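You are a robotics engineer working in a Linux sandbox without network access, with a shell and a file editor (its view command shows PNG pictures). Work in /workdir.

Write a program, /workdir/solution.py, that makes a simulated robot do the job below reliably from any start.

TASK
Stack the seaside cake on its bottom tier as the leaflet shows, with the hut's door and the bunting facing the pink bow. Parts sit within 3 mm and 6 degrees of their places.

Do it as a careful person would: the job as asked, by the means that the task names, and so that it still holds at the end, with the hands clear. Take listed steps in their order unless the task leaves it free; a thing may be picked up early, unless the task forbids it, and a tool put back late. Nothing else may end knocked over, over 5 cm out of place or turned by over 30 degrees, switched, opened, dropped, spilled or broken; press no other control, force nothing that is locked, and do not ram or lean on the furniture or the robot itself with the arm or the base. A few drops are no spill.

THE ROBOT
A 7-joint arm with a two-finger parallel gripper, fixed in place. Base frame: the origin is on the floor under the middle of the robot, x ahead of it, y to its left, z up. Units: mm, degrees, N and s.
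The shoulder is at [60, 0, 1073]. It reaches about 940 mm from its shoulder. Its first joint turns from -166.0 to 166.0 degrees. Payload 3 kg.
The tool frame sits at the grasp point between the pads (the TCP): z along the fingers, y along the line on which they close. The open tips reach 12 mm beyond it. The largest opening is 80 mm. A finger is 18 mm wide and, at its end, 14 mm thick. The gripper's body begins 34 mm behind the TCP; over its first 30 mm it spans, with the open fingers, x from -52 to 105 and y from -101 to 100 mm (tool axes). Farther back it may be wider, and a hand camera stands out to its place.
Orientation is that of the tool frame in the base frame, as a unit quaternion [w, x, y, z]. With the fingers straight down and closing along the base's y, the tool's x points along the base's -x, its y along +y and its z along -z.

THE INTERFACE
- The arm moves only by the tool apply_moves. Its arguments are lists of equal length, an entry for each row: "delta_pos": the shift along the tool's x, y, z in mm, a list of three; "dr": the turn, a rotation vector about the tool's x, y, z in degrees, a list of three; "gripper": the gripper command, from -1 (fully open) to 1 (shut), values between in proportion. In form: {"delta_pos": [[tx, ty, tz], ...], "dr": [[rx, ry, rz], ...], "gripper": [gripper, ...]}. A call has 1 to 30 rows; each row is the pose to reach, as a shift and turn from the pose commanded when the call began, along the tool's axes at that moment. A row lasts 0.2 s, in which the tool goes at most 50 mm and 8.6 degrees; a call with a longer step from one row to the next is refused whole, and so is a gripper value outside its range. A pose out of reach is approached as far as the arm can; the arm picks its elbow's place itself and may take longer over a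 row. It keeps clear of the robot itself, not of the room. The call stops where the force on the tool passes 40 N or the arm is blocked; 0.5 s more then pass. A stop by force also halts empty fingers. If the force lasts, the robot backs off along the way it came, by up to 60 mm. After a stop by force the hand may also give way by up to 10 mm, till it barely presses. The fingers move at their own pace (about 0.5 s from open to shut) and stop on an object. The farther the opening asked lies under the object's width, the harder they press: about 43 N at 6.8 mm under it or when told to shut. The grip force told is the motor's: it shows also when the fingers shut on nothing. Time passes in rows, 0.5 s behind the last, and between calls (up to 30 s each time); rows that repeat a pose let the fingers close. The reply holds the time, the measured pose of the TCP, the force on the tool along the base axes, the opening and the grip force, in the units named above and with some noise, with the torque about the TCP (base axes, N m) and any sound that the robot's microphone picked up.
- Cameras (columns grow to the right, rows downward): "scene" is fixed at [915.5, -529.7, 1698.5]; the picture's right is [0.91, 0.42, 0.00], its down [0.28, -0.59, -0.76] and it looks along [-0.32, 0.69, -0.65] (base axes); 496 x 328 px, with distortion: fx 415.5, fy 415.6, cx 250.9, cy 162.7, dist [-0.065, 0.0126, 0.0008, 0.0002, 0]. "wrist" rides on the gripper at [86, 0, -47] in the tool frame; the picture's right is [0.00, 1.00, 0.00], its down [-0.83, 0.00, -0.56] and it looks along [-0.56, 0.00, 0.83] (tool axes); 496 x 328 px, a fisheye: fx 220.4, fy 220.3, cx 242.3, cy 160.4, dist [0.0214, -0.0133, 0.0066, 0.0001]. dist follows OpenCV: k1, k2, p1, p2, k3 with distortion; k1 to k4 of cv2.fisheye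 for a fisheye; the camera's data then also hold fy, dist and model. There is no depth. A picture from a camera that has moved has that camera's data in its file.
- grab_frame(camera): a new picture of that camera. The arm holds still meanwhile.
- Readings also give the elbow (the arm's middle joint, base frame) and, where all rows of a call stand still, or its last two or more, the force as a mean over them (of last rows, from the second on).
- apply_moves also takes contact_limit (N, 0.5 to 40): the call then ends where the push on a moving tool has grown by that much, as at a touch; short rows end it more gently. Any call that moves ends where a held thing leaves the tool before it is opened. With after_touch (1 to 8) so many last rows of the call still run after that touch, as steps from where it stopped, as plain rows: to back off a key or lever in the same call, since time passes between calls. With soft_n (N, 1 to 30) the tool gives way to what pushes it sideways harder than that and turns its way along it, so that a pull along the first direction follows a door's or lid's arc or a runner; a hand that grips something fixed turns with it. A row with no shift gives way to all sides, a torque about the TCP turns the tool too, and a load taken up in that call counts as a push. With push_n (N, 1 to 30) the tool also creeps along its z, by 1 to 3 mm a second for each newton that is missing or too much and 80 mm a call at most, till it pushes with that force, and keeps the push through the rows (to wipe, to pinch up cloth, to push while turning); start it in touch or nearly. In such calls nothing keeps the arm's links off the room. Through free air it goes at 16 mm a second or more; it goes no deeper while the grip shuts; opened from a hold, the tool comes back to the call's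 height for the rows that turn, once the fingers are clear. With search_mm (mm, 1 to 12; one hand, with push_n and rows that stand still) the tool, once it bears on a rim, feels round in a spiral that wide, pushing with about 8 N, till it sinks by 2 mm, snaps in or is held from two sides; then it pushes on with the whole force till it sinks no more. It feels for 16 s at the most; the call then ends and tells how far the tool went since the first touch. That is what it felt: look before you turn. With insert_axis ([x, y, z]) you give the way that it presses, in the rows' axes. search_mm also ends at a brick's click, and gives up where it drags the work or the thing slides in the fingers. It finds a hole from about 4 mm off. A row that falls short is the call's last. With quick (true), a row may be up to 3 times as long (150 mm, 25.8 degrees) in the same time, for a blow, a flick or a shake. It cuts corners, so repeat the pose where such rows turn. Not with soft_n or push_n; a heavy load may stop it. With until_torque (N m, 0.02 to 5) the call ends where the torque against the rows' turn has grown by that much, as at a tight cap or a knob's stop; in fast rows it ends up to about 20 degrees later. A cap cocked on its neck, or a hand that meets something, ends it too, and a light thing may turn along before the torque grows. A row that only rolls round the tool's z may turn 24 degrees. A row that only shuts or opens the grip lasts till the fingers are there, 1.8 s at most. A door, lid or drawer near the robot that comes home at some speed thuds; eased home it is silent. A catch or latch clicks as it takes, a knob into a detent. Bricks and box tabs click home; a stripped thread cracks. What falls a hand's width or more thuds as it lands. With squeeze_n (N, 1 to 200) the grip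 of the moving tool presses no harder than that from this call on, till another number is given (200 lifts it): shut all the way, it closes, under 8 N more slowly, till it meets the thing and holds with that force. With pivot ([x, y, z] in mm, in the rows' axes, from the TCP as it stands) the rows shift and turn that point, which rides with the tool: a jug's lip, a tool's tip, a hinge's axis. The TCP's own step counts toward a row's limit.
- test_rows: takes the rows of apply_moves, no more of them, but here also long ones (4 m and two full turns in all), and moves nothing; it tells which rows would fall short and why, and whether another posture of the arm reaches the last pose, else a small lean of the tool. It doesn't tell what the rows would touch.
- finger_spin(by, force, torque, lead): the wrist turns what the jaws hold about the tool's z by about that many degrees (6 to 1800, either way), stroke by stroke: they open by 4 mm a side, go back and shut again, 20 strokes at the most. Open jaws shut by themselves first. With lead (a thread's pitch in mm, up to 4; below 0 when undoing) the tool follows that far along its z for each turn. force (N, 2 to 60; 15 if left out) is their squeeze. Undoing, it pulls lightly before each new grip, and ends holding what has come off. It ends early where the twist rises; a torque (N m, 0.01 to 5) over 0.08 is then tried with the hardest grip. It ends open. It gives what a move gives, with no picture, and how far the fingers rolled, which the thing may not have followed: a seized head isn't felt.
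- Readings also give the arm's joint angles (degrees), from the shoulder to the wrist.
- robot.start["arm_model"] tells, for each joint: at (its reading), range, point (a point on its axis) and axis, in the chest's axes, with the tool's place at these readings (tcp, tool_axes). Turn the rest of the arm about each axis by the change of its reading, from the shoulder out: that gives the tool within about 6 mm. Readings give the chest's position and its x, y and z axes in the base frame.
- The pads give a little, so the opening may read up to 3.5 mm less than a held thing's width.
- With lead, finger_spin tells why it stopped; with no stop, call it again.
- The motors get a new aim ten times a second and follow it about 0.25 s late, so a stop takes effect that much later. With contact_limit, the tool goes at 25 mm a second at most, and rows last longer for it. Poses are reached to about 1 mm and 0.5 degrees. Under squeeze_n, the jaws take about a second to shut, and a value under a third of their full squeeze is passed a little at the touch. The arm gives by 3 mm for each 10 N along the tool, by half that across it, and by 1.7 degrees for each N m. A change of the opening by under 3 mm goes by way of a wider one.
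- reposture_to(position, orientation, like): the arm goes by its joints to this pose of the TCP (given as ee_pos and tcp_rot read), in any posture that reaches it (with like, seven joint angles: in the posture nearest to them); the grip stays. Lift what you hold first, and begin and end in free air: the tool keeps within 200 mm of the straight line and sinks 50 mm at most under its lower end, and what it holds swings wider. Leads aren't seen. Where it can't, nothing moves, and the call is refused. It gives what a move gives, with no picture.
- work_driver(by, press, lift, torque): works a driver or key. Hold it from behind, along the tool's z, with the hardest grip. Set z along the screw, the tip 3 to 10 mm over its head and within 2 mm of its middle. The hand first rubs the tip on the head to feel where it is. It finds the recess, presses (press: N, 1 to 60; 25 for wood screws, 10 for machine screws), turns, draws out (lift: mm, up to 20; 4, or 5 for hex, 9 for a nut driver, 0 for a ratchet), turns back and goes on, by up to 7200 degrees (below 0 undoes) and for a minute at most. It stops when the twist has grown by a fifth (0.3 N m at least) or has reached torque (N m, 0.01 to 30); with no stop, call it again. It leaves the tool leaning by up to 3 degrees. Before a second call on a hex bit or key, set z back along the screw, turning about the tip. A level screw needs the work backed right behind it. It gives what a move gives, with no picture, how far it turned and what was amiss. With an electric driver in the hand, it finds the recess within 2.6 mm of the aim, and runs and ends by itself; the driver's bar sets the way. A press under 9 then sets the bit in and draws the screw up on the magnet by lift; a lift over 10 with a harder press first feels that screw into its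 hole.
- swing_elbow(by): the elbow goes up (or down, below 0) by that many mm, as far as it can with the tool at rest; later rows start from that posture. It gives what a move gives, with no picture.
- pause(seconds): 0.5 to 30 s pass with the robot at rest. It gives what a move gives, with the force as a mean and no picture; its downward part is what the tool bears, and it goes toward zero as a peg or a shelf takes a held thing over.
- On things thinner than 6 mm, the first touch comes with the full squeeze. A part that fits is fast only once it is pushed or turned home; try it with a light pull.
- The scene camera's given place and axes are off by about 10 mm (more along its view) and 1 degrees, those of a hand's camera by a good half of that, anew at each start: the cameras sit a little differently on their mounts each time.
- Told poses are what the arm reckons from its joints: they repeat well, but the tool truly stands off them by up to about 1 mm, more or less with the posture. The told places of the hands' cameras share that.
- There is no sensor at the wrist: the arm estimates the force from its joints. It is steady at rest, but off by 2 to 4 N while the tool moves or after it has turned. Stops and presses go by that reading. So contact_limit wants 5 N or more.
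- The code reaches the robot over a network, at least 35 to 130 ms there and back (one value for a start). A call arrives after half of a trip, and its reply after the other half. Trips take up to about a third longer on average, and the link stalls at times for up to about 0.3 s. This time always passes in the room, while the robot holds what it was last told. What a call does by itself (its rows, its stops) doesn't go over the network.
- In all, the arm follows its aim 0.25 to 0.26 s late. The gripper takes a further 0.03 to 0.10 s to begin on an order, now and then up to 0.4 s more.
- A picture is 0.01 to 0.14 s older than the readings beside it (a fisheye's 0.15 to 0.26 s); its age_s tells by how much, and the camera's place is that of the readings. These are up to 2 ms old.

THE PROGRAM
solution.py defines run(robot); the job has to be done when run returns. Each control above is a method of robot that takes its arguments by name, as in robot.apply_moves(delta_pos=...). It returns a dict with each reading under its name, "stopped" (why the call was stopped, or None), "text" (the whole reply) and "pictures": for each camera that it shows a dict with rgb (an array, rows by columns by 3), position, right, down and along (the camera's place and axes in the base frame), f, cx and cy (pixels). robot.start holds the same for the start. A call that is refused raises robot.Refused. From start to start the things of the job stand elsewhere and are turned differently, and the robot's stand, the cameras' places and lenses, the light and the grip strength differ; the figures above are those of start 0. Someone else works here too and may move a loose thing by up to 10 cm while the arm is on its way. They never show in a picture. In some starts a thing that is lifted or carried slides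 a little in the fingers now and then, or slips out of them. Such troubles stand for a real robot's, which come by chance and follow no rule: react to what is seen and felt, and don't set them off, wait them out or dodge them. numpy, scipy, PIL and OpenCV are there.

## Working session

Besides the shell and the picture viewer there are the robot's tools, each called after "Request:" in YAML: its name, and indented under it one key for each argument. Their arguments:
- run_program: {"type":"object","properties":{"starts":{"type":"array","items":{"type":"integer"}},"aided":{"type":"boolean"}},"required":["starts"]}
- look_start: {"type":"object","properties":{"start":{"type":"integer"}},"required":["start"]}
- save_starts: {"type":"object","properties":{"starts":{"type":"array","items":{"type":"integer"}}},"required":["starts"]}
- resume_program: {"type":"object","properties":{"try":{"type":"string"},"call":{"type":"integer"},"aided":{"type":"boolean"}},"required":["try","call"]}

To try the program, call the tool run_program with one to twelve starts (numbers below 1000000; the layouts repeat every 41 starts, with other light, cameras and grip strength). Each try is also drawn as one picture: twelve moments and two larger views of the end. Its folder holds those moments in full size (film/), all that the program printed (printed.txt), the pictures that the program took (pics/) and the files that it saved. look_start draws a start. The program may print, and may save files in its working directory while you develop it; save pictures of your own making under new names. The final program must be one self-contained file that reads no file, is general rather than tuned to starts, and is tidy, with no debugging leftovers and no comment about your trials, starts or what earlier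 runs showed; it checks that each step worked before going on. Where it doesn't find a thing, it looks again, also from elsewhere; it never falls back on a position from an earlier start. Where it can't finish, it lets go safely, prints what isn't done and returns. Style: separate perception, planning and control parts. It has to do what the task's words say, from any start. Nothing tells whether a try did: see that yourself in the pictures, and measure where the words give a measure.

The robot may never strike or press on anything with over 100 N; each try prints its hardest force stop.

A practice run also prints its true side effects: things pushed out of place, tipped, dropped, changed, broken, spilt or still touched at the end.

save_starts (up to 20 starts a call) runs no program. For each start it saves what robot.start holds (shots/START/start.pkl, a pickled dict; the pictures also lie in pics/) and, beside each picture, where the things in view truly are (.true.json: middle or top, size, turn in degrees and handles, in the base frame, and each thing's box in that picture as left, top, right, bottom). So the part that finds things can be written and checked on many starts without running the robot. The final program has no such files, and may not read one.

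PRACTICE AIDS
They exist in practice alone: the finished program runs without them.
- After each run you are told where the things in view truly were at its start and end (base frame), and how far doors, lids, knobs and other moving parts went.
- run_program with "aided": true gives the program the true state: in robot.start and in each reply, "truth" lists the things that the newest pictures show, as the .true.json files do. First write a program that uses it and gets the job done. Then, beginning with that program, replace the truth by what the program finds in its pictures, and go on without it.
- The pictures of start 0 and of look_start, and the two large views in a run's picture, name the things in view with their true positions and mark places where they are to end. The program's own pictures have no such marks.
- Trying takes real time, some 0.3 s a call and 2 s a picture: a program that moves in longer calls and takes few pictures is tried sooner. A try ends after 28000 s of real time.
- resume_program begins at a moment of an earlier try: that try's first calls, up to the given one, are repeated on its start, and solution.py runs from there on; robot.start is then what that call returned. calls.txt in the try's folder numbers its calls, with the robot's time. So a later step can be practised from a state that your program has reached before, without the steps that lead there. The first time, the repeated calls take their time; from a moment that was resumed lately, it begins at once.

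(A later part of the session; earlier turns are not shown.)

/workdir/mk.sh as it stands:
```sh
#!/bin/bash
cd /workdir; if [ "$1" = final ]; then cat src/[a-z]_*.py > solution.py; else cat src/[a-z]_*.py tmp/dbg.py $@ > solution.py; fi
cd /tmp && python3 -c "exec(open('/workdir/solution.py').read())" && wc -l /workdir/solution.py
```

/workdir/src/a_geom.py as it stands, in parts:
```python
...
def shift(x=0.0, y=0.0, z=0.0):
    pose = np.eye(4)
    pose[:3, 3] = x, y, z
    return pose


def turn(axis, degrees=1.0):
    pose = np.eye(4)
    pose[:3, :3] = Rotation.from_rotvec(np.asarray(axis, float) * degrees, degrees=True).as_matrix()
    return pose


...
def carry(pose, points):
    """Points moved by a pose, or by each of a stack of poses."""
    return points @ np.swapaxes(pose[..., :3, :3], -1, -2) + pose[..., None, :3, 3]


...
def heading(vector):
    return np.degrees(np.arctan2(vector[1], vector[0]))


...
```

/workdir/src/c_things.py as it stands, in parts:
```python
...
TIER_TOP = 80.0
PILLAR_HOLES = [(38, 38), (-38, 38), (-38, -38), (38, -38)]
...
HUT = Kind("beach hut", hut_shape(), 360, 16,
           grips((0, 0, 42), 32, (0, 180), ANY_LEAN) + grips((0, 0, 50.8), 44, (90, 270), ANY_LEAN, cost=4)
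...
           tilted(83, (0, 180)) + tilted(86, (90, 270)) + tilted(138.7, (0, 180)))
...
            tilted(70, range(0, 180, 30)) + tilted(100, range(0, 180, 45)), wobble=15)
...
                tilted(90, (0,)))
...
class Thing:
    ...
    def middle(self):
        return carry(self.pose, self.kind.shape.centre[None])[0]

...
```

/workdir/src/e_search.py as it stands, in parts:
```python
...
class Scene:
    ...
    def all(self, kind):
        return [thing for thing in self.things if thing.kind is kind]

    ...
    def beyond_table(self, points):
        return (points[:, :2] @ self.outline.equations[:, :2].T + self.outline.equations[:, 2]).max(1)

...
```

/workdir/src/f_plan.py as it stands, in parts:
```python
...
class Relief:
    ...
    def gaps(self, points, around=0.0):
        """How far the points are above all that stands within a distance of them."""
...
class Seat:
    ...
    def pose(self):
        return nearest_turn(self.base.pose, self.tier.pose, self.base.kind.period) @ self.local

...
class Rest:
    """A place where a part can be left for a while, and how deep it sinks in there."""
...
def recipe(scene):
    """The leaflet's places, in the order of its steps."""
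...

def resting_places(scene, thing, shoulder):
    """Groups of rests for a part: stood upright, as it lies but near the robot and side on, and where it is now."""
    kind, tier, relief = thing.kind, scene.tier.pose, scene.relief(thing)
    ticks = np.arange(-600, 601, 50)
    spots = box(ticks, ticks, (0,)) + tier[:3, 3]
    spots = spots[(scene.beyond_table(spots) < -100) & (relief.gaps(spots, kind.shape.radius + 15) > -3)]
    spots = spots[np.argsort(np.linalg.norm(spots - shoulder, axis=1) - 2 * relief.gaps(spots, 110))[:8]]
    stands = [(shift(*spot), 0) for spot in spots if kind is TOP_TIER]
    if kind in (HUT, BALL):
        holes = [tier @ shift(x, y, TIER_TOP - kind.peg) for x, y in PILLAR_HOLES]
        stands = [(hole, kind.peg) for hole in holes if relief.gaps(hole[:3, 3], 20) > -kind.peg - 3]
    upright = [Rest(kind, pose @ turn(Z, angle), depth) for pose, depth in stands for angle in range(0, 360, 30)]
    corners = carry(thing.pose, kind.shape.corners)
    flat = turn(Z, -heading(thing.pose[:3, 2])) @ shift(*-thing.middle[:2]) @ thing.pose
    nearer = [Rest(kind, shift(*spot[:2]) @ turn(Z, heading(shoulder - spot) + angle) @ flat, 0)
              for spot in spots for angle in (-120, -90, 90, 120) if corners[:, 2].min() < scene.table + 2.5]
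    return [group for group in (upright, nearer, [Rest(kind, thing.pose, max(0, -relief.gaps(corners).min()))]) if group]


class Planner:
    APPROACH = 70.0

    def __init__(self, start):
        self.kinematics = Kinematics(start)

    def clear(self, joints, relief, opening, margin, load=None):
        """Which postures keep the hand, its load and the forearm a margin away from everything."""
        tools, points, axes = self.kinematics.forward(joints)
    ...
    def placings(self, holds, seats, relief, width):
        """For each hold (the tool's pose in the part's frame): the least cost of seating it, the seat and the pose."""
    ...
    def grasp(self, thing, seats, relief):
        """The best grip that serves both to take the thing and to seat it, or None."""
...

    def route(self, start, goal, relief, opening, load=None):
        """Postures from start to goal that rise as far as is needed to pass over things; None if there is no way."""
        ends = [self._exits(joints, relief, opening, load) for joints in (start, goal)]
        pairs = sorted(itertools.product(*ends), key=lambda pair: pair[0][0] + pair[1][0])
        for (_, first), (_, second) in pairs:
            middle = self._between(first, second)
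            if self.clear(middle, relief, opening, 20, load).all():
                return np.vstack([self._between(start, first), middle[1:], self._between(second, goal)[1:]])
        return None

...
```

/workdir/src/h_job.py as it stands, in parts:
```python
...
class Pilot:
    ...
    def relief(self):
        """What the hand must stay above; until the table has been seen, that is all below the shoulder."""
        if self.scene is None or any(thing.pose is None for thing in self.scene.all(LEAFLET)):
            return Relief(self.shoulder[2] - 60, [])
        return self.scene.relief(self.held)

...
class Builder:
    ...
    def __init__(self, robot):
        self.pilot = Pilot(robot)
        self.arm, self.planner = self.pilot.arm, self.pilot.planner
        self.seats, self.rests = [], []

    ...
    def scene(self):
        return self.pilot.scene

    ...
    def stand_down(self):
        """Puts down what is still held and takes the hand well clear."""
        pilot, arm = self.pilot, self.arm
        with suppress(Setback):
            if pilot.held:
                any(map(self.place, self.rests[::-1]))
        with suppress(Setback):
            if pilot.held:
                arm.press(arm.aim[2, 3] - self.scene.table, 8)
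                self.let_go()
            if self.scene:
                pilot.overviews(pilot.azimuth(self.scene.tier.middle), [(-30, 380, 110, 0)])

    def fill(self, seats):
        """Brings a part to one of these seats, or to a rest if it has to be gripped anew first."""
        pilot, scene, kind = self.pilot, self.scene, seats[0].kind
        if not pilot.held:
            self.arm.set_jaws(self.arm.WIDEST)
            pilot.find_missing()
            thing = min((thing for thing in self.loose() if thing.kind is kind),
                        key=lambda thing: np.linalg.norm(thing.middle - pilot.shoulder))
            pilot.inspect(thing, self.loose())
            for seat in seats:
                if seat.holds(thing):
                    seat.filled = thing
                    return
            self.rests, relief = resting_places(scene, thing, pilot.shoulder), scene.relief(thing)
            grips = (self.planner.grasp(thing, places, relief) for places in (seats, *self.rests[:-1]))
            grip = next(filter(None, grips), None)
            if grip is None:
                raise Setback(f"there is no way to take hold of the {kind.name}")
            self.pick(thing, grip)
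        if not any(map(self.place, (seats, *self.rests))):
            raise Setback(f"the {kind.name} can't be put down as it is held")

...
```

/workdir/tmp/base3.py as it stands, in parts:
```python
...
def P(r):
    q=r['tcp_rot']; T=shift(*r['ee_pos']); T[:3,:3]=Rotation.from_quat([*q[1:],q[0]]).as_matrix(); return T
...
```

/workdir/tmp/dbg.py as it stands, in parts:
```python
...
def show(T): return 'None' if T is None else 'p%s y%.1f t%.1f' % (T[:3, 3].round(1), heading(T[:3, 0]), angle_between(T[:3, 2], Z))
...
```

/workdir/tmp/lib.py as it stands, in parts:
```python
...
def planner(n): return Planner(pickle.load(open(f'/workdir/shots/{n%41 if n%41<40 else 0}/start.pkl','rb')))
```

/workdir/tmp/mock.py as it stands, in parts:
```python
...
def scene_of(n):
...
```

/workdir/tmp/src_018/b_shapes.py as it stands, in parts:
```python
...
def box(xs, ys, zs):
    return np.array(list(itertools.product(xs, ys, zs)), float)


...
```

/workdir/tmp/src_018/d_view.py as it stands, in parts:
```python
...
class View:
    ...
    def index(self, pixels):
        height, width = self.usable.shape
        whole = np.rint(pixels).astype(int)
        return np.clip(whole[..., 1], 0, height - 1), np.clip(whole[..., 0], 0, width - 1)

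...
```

View /workdir/tmp/s_drop.png

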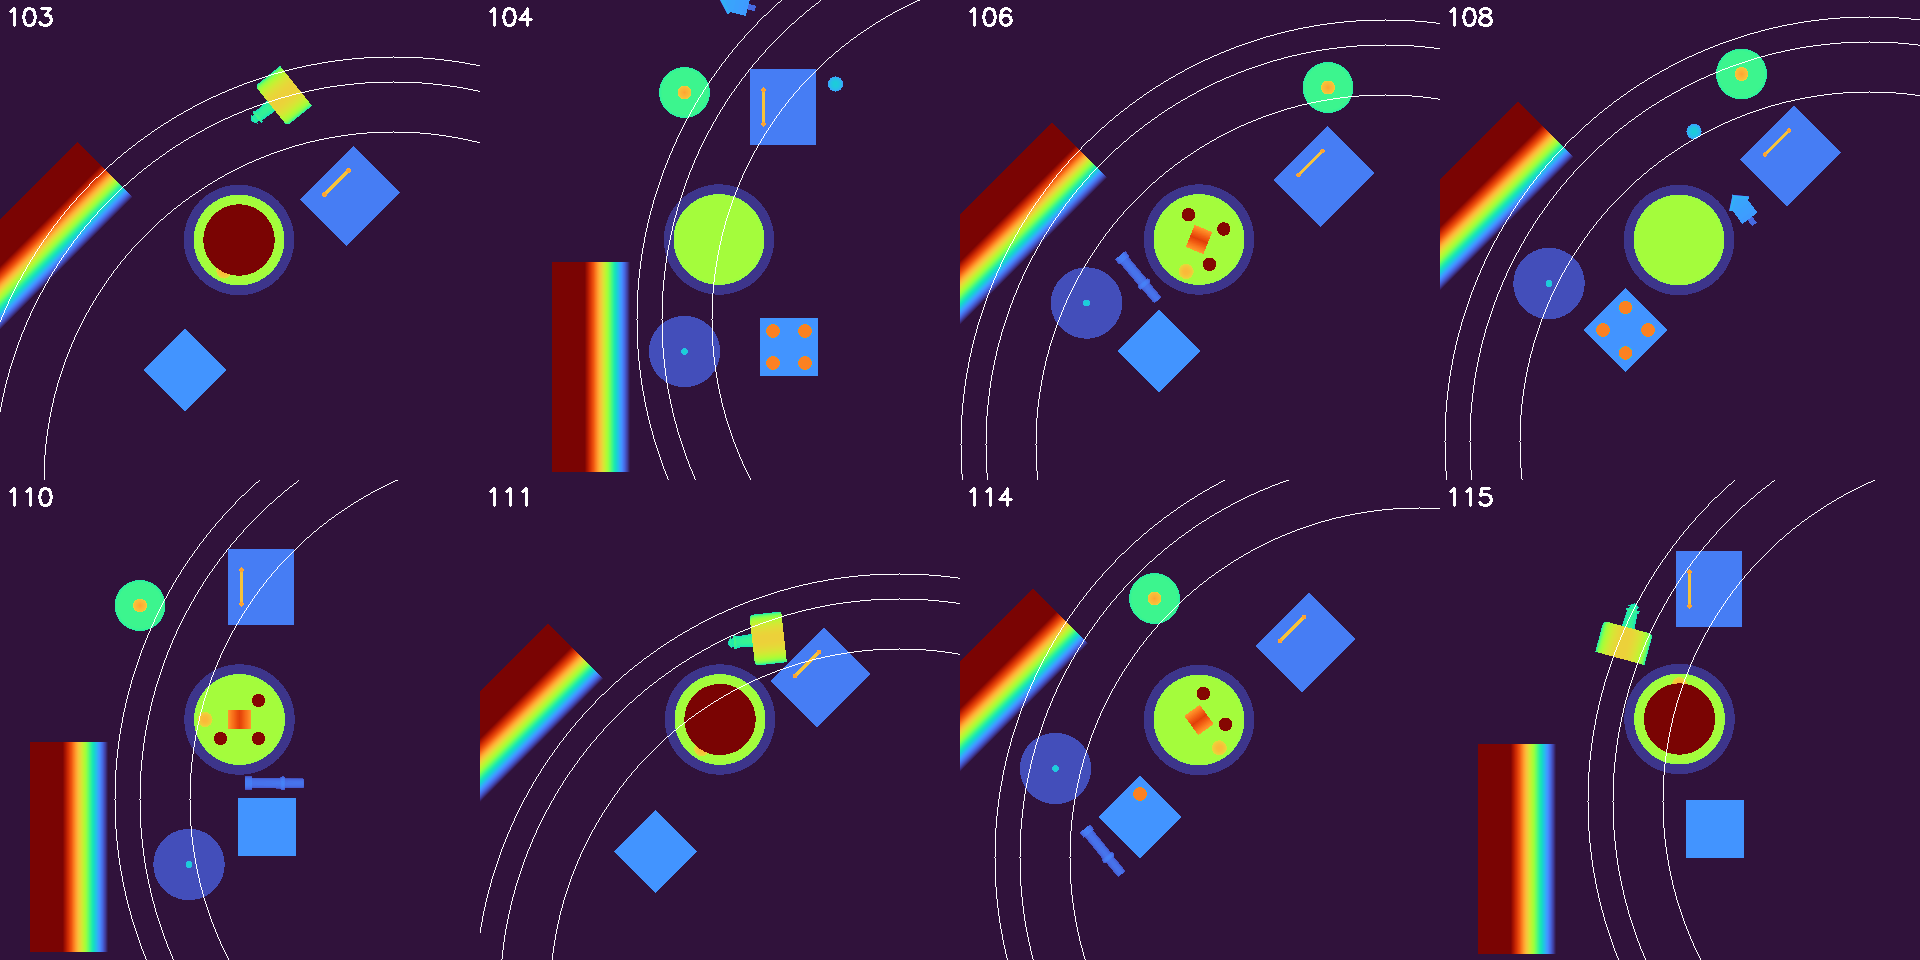

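```bash
cd /workdir; export OMP_NUM_THREADS=1 OPENBLAS_NUM_THREADS=1; cat > tmp/t5.py <<'EOF'
exec(open('/workdir/tmp/mock.py').read())
sc=scene_of(14); P=planner(14); seats=recipe(sc); sc.all(HUT)[0].pose=seats[0].pose; th=sc.all(BALL)[0]; rel=sc.relief(th)
R=resting_places(sc,th,P.kinematics.shoulder); print([len(r) for r in R])
for pl in ([seats[1]],*R):
    g=P.grasp(th,pl,rel)
    if g is None: print(None); continue
    (c,s,goal),=P.placings(g.pose[None],pl,rel,28); print(c,show(goal),show(goal@g.pose),show(th.pose@g.pose))
    t2=Thing(BALL,goal); g2=P.grasp(t2,[seats[1]],rel); print('  next',g2 and show(goal@g2.pose), rel.gaps(carry(goal,BALL.shape.corners)).min())
EOF
python3 tmp/t5.py
```

```text
[48, 32, 1]
None
None
1.5 p [-236.48  570.04  755.69] yaw -150.51 tilt 93.00 p [-261.91  555.66  758.84] yaw 29.49 tilt 162.00 p [633.47 562.62 758.84] yaw -77.00 tilt 162.00
  next None -1.1368683772161603e-13
1.9410231956868111 p [640.04 534.16 755.69] yaw 103.00 tilt 93.00 p [633.58 562.14 758.65] yaw -77.00 tilt 156.00 p [633.58 562.14 758.65] yaw -77.00 tilt 156.00
  next None 0.0
```

```bash
cd /workdir; python3 - <<'EOF'
def sub(f,a,b):
    s=open(f).read(); assert s.count(a)==1,(f,a,s.count(a)); open(f,'w').write(s.replace(a,b))
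s=open('src/f_plan.py').read()
a=s.index('def resting_places'); b=s.index('class Planner')
s=s[:a]+'''def resting_places(scene, thing, shoulder):
    """Groups of rests for a part: first stood upright, then as it lies but near the robot and side on to it."""
    kind, tier, relief = thing.kind, scene.tier.pose, scene.relief(thing)
    ticks = np.arange(-600, 601, 60)
    spots = box(ticks, ticks, (0,)) + tier[:3, 3]
    spots = spots[(scene.beyond_table(spots) < -100) & (relief.gaps(spots, kind.shape.radius + 15) > -3)]
    spots = spots[np.argsort(np.linalg.norm(spots - shoulder, axis=1) - 2 * relief.gaps(spots, 110))[:10]]
    stands = [(shift(*spot), 0) for spot in spots if kind is TOP_TIER]
    if kind in (HUT, BALL):
        holes = [tier @ shift(x, y, TIER_TOP - kind.peg) for x, y in PILLAR_HOLES]
        stands = [(hole, kind.peg) for hole in holes if relief.gaps(hole[:3, 3], 20) > -kind.peg - 3]
    groups = [[Rest(kind, pose @ turn(Z, angle), depth) for angle in range(0, 360, 15)] for pose, depth in stands]
    if carry(thing.pose, kind.shape.corners)[:, 2].min() < scene.table + 2.5:
        flat = turn(Z, -heading(thing.pose[:3, 2])) @ shift(*-thing.middle[:2]) @ thing.pose
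        groups += [[Rest(kind, shift(*spot[:2]) @ turn(Z, heading(shoulder - spot) + angle) @ flat, 0)]
                   for spot in spots for angle in (-100, 100)]
    return groups


'''+s[b:]
open('src/f_plan.py','w').write(s)
sub('src/f_plan.py','''    def route(self''','''    def transfer(self, scene, thing, seats):
        """A grip for the thing (or None), and the groups of places to try with it, one after another.

        Where no grip serves for the seats, it serves for a rest from which another grip does.
        """
        relief, rests = scene.relief(thing), resting_places(scene, thing, self.kinematics.shoulder)
        back = [Rest(thing.kind, thing.pose, max(0, -relief.gaps(carry(thing.pose, thing.kind.shape.corners)).min()))]
        if grip := self.grasp(thing, seats, relief):
            return grip, [seats, back, *rests]
        if self.grasp(thing, back, relief):
            for group in rests:
                grip = self.grasp(thing, group, relief)
                if grip and self.grasp(Thing(thing.kind, group[0].pose), seats, relief):
                    return grip, [group, back, *rests]
        return None, []

    def route(self''')
sub('src/h_job.py','''            self.rests, relief = resting_places(scene, thing, pilot.shoulder), scene.relief(thing)
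            grips = (self.planner.grasp(thing, places, relief) for places in (seats, *self.rests[:-1]))
            grip = next(filter(None, grips), None)
''','''            grip, self.places = self.planner.transfer(scene, thing, seats)
''')
sub('src/h_job.py','any(map(self.place, (seats, *self.rests)))','any(map(self.place, self.places))')
sub('src/h_job.py','any(map(self.place, self.rests[::-1]))','any(map(self.place, self.places[1:]))')
sub('src/h_job.py','self.seats, self.rests = [], []','self.seats, self.places = [], []')
EOF
export OMP_NUM_THREADS=1 OPENBLAS_NUM_THREADS=1; (timeout 570 python3 tmp/mock.py "(14,25)" > tmp/m0.txt 2>&1 &  timeout 570 python3 tmp/mock.py "(31,39)" > tmp/m1.txt 2>&1; wait); cut -c1-260 tmp/m0.txt tmp/m1.txt; ./mk.sh
```

```text
14 ok ['ball w28 6/99', 'park', 'ball w28 24/69'] 61s
25 ok ['hut w32 29/54', 'park'] 55s
31 ok ['hut w32 30/30', 'tier w21 48/48', 'park'] 61s
39 ok ['hut w36 20/66', 'park'] 53s
1682 /workdir/solution.py
```

```bash
cd /workdir; ls; cat mk.sh; wc -l src/* solution.py; ls runs | tail; cat tmp/dbg.py
```

```text
mk.sh
pics
runs
shots
solution.py
src
start0
tmp
#!/bin/bash
cd /workdir; if [ "$1" = final ]; then cat src/[a-z]_*.py > solution.py; else cat src/[a-z]_*.py tmp/dbg.py $@ > solution.py; fi
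cd /tmp && python3 -c "exec(open('/workdir/solution.py').read())" && wc -l /workdir/solution.py
    85 src/a_geom.py
   142 src/b_shapes.py
   159 src/c_things.py
   185 src/d_view.py
   273 src/e_search.py
   344 src/f_plan.py
   100 src/g_arm.py
   344 src/h_job.py
  1682 solution.py
  3314 total
016_start39
016_start7
016_start9
017_start30
018_start0
019_start20
019_start25
019_start31
019_start7
020_start0


# ---- development logging (not part of the final file)
import pickle, time, os, traceback
np.set_printoptions(suppress=True, linewidth=200)
LOG = open('trace.txt', 'w', buffering=1); NV = [0]; T0 = time.time(); B = [None]
def say(*a): print('%6.1f' % (B[0].arm.reading['t'] if B[0] else 0), *a, file=LOG)
def show(T): return 'None' if T is None else 'p%s y%.1f t%.1f' % (T[:3, 3].round(1), heading(T[:3, 0]), angle_between(T[:3, 2], Z))
def _wrap(cls, name, after=None, before=None):
    old = getattr(cls, name)
    def new(self, *a, **k):
        pre = before(self, *a, **k) if before else None; t0 = time.time()
        r = old(self, *a, **k)
        if after: after(self, r, pre, time.time() - t0, *a, **k)
        return r
    setattr(cls, name, new)
KNOWN = {'stopped','text','t','ee_pos','tcp_rot','contact_force','ft_torque','gripper_width','gripper_force','joint angles','elbow','chest position','chest axes','pictures','truth','mean force',"joints allow a turn about the tool's z of",'arm_model'}
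def _follow(self, r, pre, dt, poses, **k):
    l = self.reading; extra = {a: b for a, b in l.items() if a not in KNOWN}
    if (l['stopped'] and 'contact_limit' not in k) or extra: say('   follow', l['stopped'], extra, l['ee_pos'], 'w', l['gripper_width'])
_wrap(Arm, 'follow', _follow)
def _picture(self):
    r = self.robot.grab_frame(camera='wrist'); self.truth = r.get('truth'); self.last = r['pictures']['wrist']; return self.last
Arm.picture = _picture
def _snap(self, v, pre, dt):
    v.n = NV[0]; NV[0] += 1
    st = None if self.scene is None else dict(table=self.scene.table, outline=self.scene.outline.points[self.scene.outline.vertices], things=[(t.kind.name, t.pose) for t in self.scene.things])
    with open('views.pkl', 'ab') as f: pickle.dump(dict(p=self.arm.last, tool=v.tool, w=v.opening, corr=self.optics.correction, cast=self.optics.cast, scene=st, held=self.held and self.scene.things.index(self.held), truth=self.arm.truth, t=self.arm.reading['t']), f)
_wrap(Pilot, 'snap', _snap)
def _err(thing):
    tr = [t for t in (B[0].arm.truth or []) if t['name'] == thing.kind.name]
    if not tr or thing.pose is None: return ''
    t = min(tr, key=lambda t: np.linalg.norm(thing.middle - t['centre']))
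    return 'ERR %s y%.0f t%d' % ((thing.middle - t['centre']).round(1), wrap(heading(thing.pose[:3, 0]) - t['yaw'], thing.kind.period), t['tilt'])
_wrap(Scene, 'locate', lambda s, r, p, dt, th, vs: say('locate', th.kind.name, [v.n for v in vs], r, show(th.pose), r and '%.2f' % s.support(th, vs), _err(th), '%.1fs' % dt))
_wrap(Pilot, 'gauge', lambda s, r, p, dt, vs: say('gauge', show(r), difference(np.eye(4), s.optics.correction).round(2), s.optics.cast.round(2)))
_wrap(Planner, 'grasp', lambda s, r, p, dt, th, seats, *a: say('grasp', th.kind.name, len(seats), r and (round(r.cost, 1), r.width, 'lean %.0f' % angle_between((th.pose @ r.pose)[:3, 2], -Z)), '%.1fs' % dt))
_wrap(Builder, 'pick', lambda s, r, p, dt, th, g: say('picked', th.kind.name, 'v', NV[0] - 1, 'w', s.arm.opening))
def _sight(s, r, pre, dt, seat):
    th = s.pilot.held; v = s.pilot.lastview
    say('sight', v.n, 'hand', difference(np.eye(4), s.pilot.in_hand @ inverse(pre[0])).round(1), '%.2f' % s.scene.support(th, [v]), *(('base', difference(pre[1], seat.base.pose).round(1)[[0, 1, 2, 5]], '%.2f' % s.scene.support(seat.base, [v])) if seat.base else ()), 'w', s.arm.opening, _err(th))
_wrap(Pilot, 'snap', lambda s, v, p, dt: setattr(s, 'lastview', v))
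_wrap(Builder, 'sight', _sight, lambda s, seat: (s.pilot.in_hand, seat.base and seat.base.pose))
_wrap(Arm, 'press', lambda s, r, p, dt, d, f: say('press', round(d, 1), f, r, 'went %.1f' % (p[2, 3] - s.pose[2, 3]), 'side', (s.pose - p)[:2, 3].round(1), s.reading['contact_force']), lambda s, d, f: s.pose)
_wrap(Builder, 'confirm', lambda s, r, p, dt, th, seat, e: say('released', th.kind.name, 'v', NV[0] - 1, difference(seat.pose, th.pose).round(1), '%.2f' % s.scene.support(th, [s.pilot.lastview]), _err(th)))
_wrap(Scene, 'gone_from', lambda s, r, p, dt, th, vs: r and say('GONE', th.kind.name, [v.n for v in vs], _err(th)))
_wrap(Builder, 'place', lambda s, r, p, dt, seats: (r and seats[0].base) or say('place', bool(seats[0].base), r))
def _sb(self, *a): Exception.__init__(self, *a); say('SETBACK', *a, 'v', NV[0] - 1)
Setback.__init__ = _sb
_wrap(Builder, '__init__', lambda s, r, p, dt, robot: B.__setitem__(0, s))
```

```bash
cd /workdir; cat src/a_geom.py src/b_shapes.py src/c_things.py
```

```text
import itertools
from contextlib import suppress
from dataclasses import dataclass, field

import cv2
import numpy as np
from scipy.optimize import least_squares
from scipy.spatial import ConvexHull
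from scipy.spatial.transform import Rotation

# ----------------------------------------------------------------------------
# Geometry (poses are 4 x 4 matrices; mm and degrees)
# ----------------------------------------------------------------------------

X, Y, Z = np.eye(3)


def shift(x=0.0, y=0.0, z=0.0):
    pose = np.eye(4)
    pose[:3, 3] = x, y, z
    return pose


def turn(axis, degrees=1.0):
    pose = np.eye(4)
    pose[:3, :3] = Rotation.from_rotvec(np.asarray(axis, float) * degrees, degrees=True).as_matrix()
    return pose


def nudge(six):
    """The pose made of a shift (first three) and a rotation vector (last three)."""
    return shift(*six[:3]) @ turn(six[3:])


def nudges(sixes):
    poses = np.tile(np.eye(4), (len(sixes), 1, 1))
    poses[:, :3, :3], poses[:, :3, 3] = Rotation.from_rotvec(sixes[:, 3:], degrees=True).as_matrix(), sixes[:, :3]
    return poses


def swing(start, end):
    """The shortest turn that takes one direction to another."""
    return turn(unit(np.cross(start, end)), angle_between(start, end))


def difference(a, b):
    """The nudge that takes pose a to pose b, in the axes of a."""
    step = inverse(a) @ b
    return np.r_[step[:3, 3], Rotation.from_matrix(step[:3, :3]).as_rotvec(degrees=True)]


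def inverse(pose):
    return np.linalg.inv(pose)


def carry(pose, points):
    """Points moved by a pose, or by each of a stack of poses."""
    return points @ np.swapaxes(pose[..., :3, :3], -1, -2) + pose[..., None, :3, 3]


def unit(vectors):
    return vectors / (np.linalg.norm(vectors, axis=-1, keepdims=True) + 1e-12)


def heading(vector):
    return np.degrees(np.arctan2(vector[1], vector[0]))


def angle_between(a, b):
    return np.degrees(np.arccos(np.clip(np.sum(unit(a) * unit(b), axis=-1), -1, 1)))


def wrap(degrees, period=360.0):
    return (degrees + period / 2) % period - period / 2


def tool_pose(position, azimuth, lean=0.0):
    """Fingers pointing down, leant towards the azimuth; the camera rides on the opposite side."""
    return shift(*position) @ turn(Z, azimuth) @ turn(Y, 180 - lean)


def nearest_turn(pose, like, period):
    """The pose, turned about its own z by whole periods so that it points most nearly like another."""
    spin = heading(pose[:3, :3].T @ like[:3, 0])
    return pose @ turn(Z, spin - wrap(spin, period))

# ----------------------------------------------------------------------------
# Shapes: every thing is a union of convex solids, with marks drawn on them
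# ----------------------------------------------------------------------------

# log(red / green) and log(blue / green) in white light, how far blur may fade them, and their spread
COLOURS = {
    "white": (0.0, 0.0, 1.0, 0.035), "table": (-0.17, -0.025, 0.85, 0.035), "sky": (-0.22, 0.11, 0.75, 0.035),
    "lime": (-0.3, -0.9, 0.4, 0.06), "pink": (0.57, 0.38, 0.25, 0.05), "blue": (-0.58, 0.19, 0.45, 0.05),
    "red": (0.85, -0.1, 0.25, 0.05), "yellow": (0.1, -1.25, 0.3, 0.06), "wood": (0.14, -0.22, 0.75, 0.035),
    "foam": (0.04, -0.16, 0.8, 0.03),
}
COLOUR_INDEX = {name: i for i, name in enumerate(COLOURS)}


def circle(radius, centre, sides=32, u=X, v=Y):
    angles = np.linspace(0, 2 * np.pi, sides, endpoint=False)[:, None]
    return np.asarray(centre) + radius * (np.cos(angles) * u + np.sin(angles) * v)


def lathe(profile, x=0.0, y=0.0, sides=32):
    """Corners of an upright turned solid with this (radius, height) profile."""
    return np.vstack([circle(radius, (x, y, z), sides) for radius, z in profile])


def box(xs, ys, zs):
    return np.array(list(itertools.product(xs, ys, zs)), float)


def prism(outline, ys):
    """Corners of an (x, z) outline drawn out along y."""
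    return np.array([(x, y, z) for x, z in outline for y in ys], float)


def sphere(radius, centre, longitudes=range(0, 360, 30), rings=7):
    down, around = np.meshgrid(np.linspace(0, np.pi, rings), np.radians(list(longitudes)))
    rays = np.stack([np.sin(down) * np.cos(around), np.sin(down) * np.sin(around), np.cos(down)], -1)
    return np.asarray(centre) + radius * rays.reshape(-1, 3)


def spread_out(points, count):
    """Picks points so that each is as far as can be from those before it."""
    picks, gaps = [], np.full(len(points), np.inf)
    for _ in range(count):
        picks.append(gaps.argmax())
        gaps = np.minimum(gaps, np.sum((points - points[picks[-1]]) ** 2, axis=1))
    return picks


class Solid:
    def __init__(self, corners, colour="white", weight=1.0):
        """The weight is how much the solid's edges count when it is fitted to a picture."""
        self.hull = ConvexHull(corners)
        self.planes = np.unique(self.hull.equations.round(5) + 0.0, axis=0)
        self.corners = corners[self.hull.vertices]
        self.centre = (self.corners.min(0) + self.corners.max(0)) / 2
        self.radius = np.linalg.norm(self.corners - self.centre, axis=1).max()
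        self.colour, self.weight = COLOUR_INDEX[colour], weight

    def edges(self):
        """Each edge's ends and the normals of the two faces that meet in it."""
        normals = self.hull.equations[:, :3]
        for i, (triangle, neighbours) in enumerate(zip(self.hull.simplices, self.hull.neighbors)):
            for k, j in enumerate(neighbours):
                if j > i and normals[i] @ normals[j] < 0.99999:
                    yield *self.hull.points[np.delete(triangle, k)], normals[i], normals[j], self.weight

    def distance(self, points):
        """A lower bound of the distance to the solid, negative inside."""
        return (points @ self.planes[:, :3].T + self.planes[:, 3]).max(-1)

    def hits(self, eye, rays):
        """How far from the eye each ray enters the solid; infinite for those that pass it."""
        depths = np.full(len(rays), np.inf)
        towards = self.centre - eye
        near = np.flatnonzero(np.maximum(rays @ towards, 0) ** 2 >= towards @ towards - self.radius ** 2)
        if len(near):
            slope = rays[near] @ self.planes[:, :3].T + 1e-9
            crossing = -(self.planes[:, :3] @ eye + self.planes[:, 3] + 0.15) / slope
            enter, leave = np.where(slope < 0, crossing, 0).max(1), np.where(slope > 0, crossing, np.inf).min(1)
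            depths[near] = np.where(enter < leave, enter, np.inf)
        return depths


@dataclass
class Mark:
    """A closed line on a face: the rim of a hole, or a painted patch."""
    outline: np.ndarray
    normal: np.ndarray
    weight: float = 1.0
    colour: str = ""

    def edges(self):
        for a, b in zip(self.outline, np.roll(self.outline, -1, axis=0)):
            yield a, b, self.normal, self.normal, self.weight


class Shape:
    """Solids and marks, sampled along their edges and over their surface."""

    def __init__(self, solids, marks=(), step=1.5):
        self.solids, self.marks, self.step = solids, marks, step
        self.corners = np.vstack([solid.corners for solid in solids])
        self.corners = self.corners[ConvexHull(self.corners).vertices]
        self.centre = (self.corners.min(0) + self.corners.max(0)) / 2
        self.radius = np.linalg.norm(self.corners - self.centre, axis=1).max()
        self._sample_edges()
        self._sample_surface()

    def distance(self, points):
        return np.min([solid.distance(points) for solid in self.solids], axis=0)

    def _sample_edges(self):
        rows = []
        for source in [*self.solids, *self.marks]:
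            for a, b, first, second, weight in source.edges():
                length = np.linalg.norm(b - a)
                count = max(1, round(length / self.step))
                rows += [np.r_[a + (b - a) * (k + 0.5) / count, unit(b - a), first, second,
                               weight * length / count / self.step, isinstance(source, Mark)] for k in range(count)]
        rows = np.array(rows)
        rows = rows[(self.distance(rows[:, :3]) > -0.15) & (rows[:, 12] > 0)]
        self.edge_points, self.tangents, self.first, self.second = np.split(rows[:, :12], 4, axis=1)
        self.edge_weights, self.drawn = rows[:, 12], rows[:, 13] > 0
        self.sharp = self.drawn | (np.sum(self.first * self.second, axis=1) < 0.8)

    def _sample_surface(self, count=400):
        random = np.random.default_rng(0)
        faces = np.vstack([solid.hull.points[solid.hull.simplices] for solid in self.solids])
        normals = np.vstack([solid.hull.equations[:, :3] for solid in self.solids])
        colours = np.concatenate([[solid.colour] * len(solid.hull.simplices) for solid in self.solids])
        areas = np.linalg.norm(np.cross(faces[:, 1] - faces[:, 0], faces[:, 2] - faces[:, 0]), axis=1)
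        picks = random.choice(len(faces), 10 * count, p=areas / areas.sum())
        points = np.einsum("nk,nkd->nd", random.dirichlet(np.ones(3), len(picks)), faces[picks])
        bare = np.flatnonzero(self.distance(points + 0.3 * normals[picks]) > 0.1)
        bare = bare[spread_out((points + 0.04 * self.radius * normals[picks])[bare], count)]
        self.skin, self.skin_normals, self.skin_colours = points[bare], normals[picks[bare]], colours[picks[bare]]
        for mark in self.marks:
            if mark.colour:
                near = (self.skin > mark.outline.min(0) - 0.7 * np.abs(mark.normal)).all(1) \
                    & (self.skin < mark.outline.max(0) + 0.7 * np.abs(mark.normal)).all(1)
                self.skin_colours[near] = COLOUR_INDEX[mark.colour]


def upright_patch(xs, zs, y):
    return np.array([(xs[0], y, zs[0]), (xs[1], y, zs[0]), (xs[1], y, zs[1]), (xs[0], y, zs[1])], float)


def cake(radius, bottom, top, fillet, sides):
    arc = [(radius - fillet * (1 - np.cos(a)), top - fillet * (1 - np.sin(a))) for a in np.radians([0, 30, 60, 90])]
    return lathe([(radius, bottom), *arc], sides=sides)


# Each thing has its origin under its middle and its front towards -y.
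TIER_TOP = 80.0
PILLAR_HOLES = [(38, 38), (-38, 38), (-38, -38), (38, -38)]
BALL_HOLE = (69, 0)
BALL_MIDDLE = 30.8


def tier_shape():
    holes = [Mark(circle(9, (x, y, TIER_TOP)), Z, 3) for x, y in PILLAR_HOLES]
    holes.append(Mark(turn(Z, 45)[:3, :3].dot(circle(7.35, (0, 0, TIER_TOP), 4).T).T, Z, 3))
    holes.append(Mark(circle(3, (*BALL_HOLE, TIER_TOP), 16), Z, 6))
    return Shape([Solid(cake(90, 8, TIER_TOP, 5, 72), weight=0.3),
                  Solid(lathe([(109.5, 0), (109.5, 8)], sides=72), weight=0.3)], holes, step=2)


def hut_shape():
    solids = [Solid(prism([(-18, 16), (18, 16), (18, 50.9), (0, 66.8), (-18, 50.9)], (-16, 16)), "pink"),
              Solid(box((-4.7, 4.7), (-4.7, 4.7), (0, 16)))]
    marks = [Mark(upright_patch((-7.2, 7.2), (16, 42), -16.5), -Y, 1, "blue"),
             Mark(circle(4.2, (0, -16.5, 52.5), 16, X, Z), -Y, 1, "yellow")]
    for side in (-1, 1):
        roof = [(0, 70.5), (22.4 * side, 50.8), (20.6 * side, 48.7), (0, 66.8)]
        solids.append(Solid(prism(roof, (-18.1, 18.1)), "lime"))
        marks.append(Mark(upright_patch((7.7 * side, 12.9 * side), (16, 50.9), -16), -Y, 0.5, "white"))
    return Shape(solids, marks)


def ball_shape():
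    stripes = [Solid(sphere(14.1, (0, 0, BALL_MIDDLE), np.linspace(45 * k, 45 * k + 45, 4), 13), colour)
               for k, colour in enumerate(["red", "white", "yellow", "white"] * 2)]
    return Shape([*stripes, Solid(lathe([(1.6, 0), (2.6, 1.5), (2.6, 17.7)], sides=16))])


def pillar_shape():
    collar = [(9.6 + 3.5 * np.cos(a), 41.7 + 4.3 * np.sin(a)) for a in np.radians(np.arange(-90, 91, 22.5))]
    return Shape([Solid(lathe([(7.2, 0), (8.7, 2), (8.7, 37.4)])), Solid(lathe(collar, sides=24), weight=0.5),
                  Solid(lathe([(9.6, 46), (9.6, 104.4)]), weight=0.6), Solid(lathe([(12.5, 104.4), (12.5, 115.5)]))],
                 [Mark(circle(5.3, (0, 0, 115.5), 24), Z, 2)])


def plate_shape():
    angles = np.linspace(0, 2 * np.pi, 128, endpoint=False)[:, None]
    rim = circle(70.4 + 2.6 * np.abs(np.cos(8 * angles)), (0, 0, 0), 128)
    solids = [Solid(lathe([(70.4, 9), (70.4, 13.5)], sides=48), weight=0),
              Solid(lathe([(6, 13.5), (6, 42), (1.5, 47)], sides=24))]
    solids += [Solid(lathe([(5, 0), (5, 9)], x, y, 12), weight=0) for x, y in PILLAR_HOLES]
    return Shape(solids, [Mark(rim + 13.5 * Z, Z), Mark(rim + 9 * Z, Z, 0.3)], step=2)


def top_tier_shape():
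    tower = np.linspace((12, 62.2), (10.1, 96.3), 5)
    solids = [Solid(lathe(tower[k:k + 2], sides=24), "white" if k % 2 else "red") for k in range(4)]
    solids += [Solid(cake(50, 0, 62.2, 6, 48), "sky", 0.7), Solid(lathe([(13, 96.3), (13, 99.3)], sides=24), "red"),
               Solid(lathe([(7.2, 99.3), (7.2, 106.3)], sides=16), "yellow", 0.5),
               Solid(lathe([(9.1, 106.3), (0, 112)], sides=16), "red")]
    return Shape(solids, [Mark(circle(2.6, (x, 0, 62.2), 16), Z, 5) for x in (-34, 34)])


def arch_shape():
    solids = [Solid(box((-34, 34), (-2.25, 2.25), (92.4, 99.9)), "wood")]
    for x in (-34, 34):
        solids += [Solid(lathe([(2.4, 0), (2.4, 102)], x, sides=16), "wood"), Solid(sphere(4, (x, 0, 105.2)), "pink")]
    flag = np.array([(-5.65, 92.4), (5.65, 92.4), (5.65, 79.6), (0, 72.2), (-5.65, 79.6)])
    solids += [Solid(prism(flag + (x, 0), (-0.4, 0.4)), colour, 0.5)
               for x, colour in zip(range(-24, 25, 12), ["yellow", "blue", "pink", "blue", "yellow"])]
    return Shape(solids)


def leaflet_shape():
    page = prism([(-96.5, 0), (54, 265.5), (56, 265.5), (-94.5, 0)], (-210, 210))[:, [1, 0, 2]]
    return Shape([Solid(page), Solid(page + 2 * Y, "wood", weight=0)], step=8)


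FINGER = Shape([Solid(box((-10, 10), (0, 15), (-13, 13))),
                Solid(np.vstack([box((-10, 10), (2, 20), (-8,)), box((-12, 12), (14, 42), (-34,))]))], step=5)


@dataclass
class Grip:
    """The tool's pose in a part's frame, the part's width there, and how unwelcome that hold is."""
    pose: np.ndarray
    width: float
    cost: float


def grips(point, width, azimuths, leans, cost=0.0, short=0.0):
    """Holds round a point of a part; short keeps the fingers back by that much."""
    return [Grip(tool_pose(point, azimuth, lean) @ shift(z=-short), width, cost)
            for azimuth in azimuths for lean in leans]


def tilted(degrees, rolls):
    """What points up in a part's frame when it lies tilted that far, on each of these sides."""
    return [(turn(Z, roll) @ turn(Y, degrees))[:3, 2] for roll in rolls]


ALL_ROUND = range(0, 360, 15)
ANY_LEAN = range(-90, 91, 6)
SIDEWAYS = [lean for lean in ANY_LEAN if abs(lean) > 50]


@dataclass(eq=False)
class Kind:
    name: str
    shape: Shape
    period: float = 360.0  # the turn about its z after which it fits its place again
    peg: float = 0.0  # how deep it sinks into its place
    grips: list = field(default_factory=list)
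    lying: list = field(default_factory=list)
    wobble: float = 3.0  # how far its tilt may differ from that of the nearest way to rest
    sockets: list = field(default_factory=list)  # the kinds that it holds ready, and where


TIER = Kind("bottom tier", tier_shape())
HUT = Kind("beach hut", hut_shape(), 360, 16,
           grips((0, 0, 42), 32, (0, 180), ANY_LEAN) + grips((0, 0, 50.8), 44, (90, 270), ANY_LEAN, cost=4)
           + grips((0, 0, 58), 35, (0, 180), ANY_LEAN, cost=4) + grips((0, 0, 29), 36, (90, 270), SIDEWAYS, short=6),
           tilted(83, (0, 180)) + tilted(86, (90, 270)) + tilted(138.7, (0, 180)))
BALL = Kind("beach ball", ball_shape(), 15, 18, grips((0, 0, BALL_MIDDLE), 28, ALL_ROUND, ANY_LEAN, short=5)
            + grips((0, 0, BALL_MIDDLE), 28, ALL_ROUND, ANY_LEAN, cost=4, short=7.5),
            tilted(70, range(0, 180, 30)) + tilted(100, range(0, 180, 45)), wobble=15)
PILLAR = Kind("cake pillar", pillar_shape(), 15, 38, grips((0, 0, 109), 25, ALL_ROUND, ANY_LEAN)
              + grips((0, 0, 109), 25, range(0, 360, 180), ANY_LEAN, cost=1, short=7), tilted(90.5, (0,)))
PLATE = Kind("separator plate", plate_shape(), 22.5, 9, grips((0, 0, 32), 12, ALL_ROUND, range(-42, 43, 6)))
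TOP_TIER = Kind("top tier", top_tier_shape(), 180, 33.5, grips((0, 0, 83), 21.5, ALL_ROUND, range(-66, 67, 6)),
                tilted(90, (0,)))
ARCH = Kind("bunting arch", arch_shape(), 360, 20, grips((0, 0, 97), 4, (0, 180), range(-30, 31, 6)),
            tilted(91, (90,)))
FOAM = Kind("foam block", Shape([Solid(box((-75, 75), (-65, 65), (0, 24.5)), "foam")], step=4), 180,
            sockets=[(ARCH, turn(Z, side) @ shift(y=38.3, z=4)) for side in (0, 180)])
RACK = Kind("pillar block", Shape([Solid(box((-58, 58), (-58, 58), (0, 30.5)), "wood")], step=4), 90,
            sockets=[(PILLAR, shift(x, y, 4)) for x in (-32, 32) for y in (-32, 32)])
LEAFLET = Kind("leaflet", leaflet_shape())
PARTS = (HUT, BALL, PILLAR, PLATE, TOP_TIER, ARCH)


@dataclass(eq=False)
class Thing:
    kind: Kind
    pose: np.ndarray = None  # None while it isn't known

    @property
    def middle(self):
        return carry(self.pose, self.kind.shape.centre[None])[0]

    @property
    def tilt(self):
        return angle_between(self.pose[:3, 2], Z)
```

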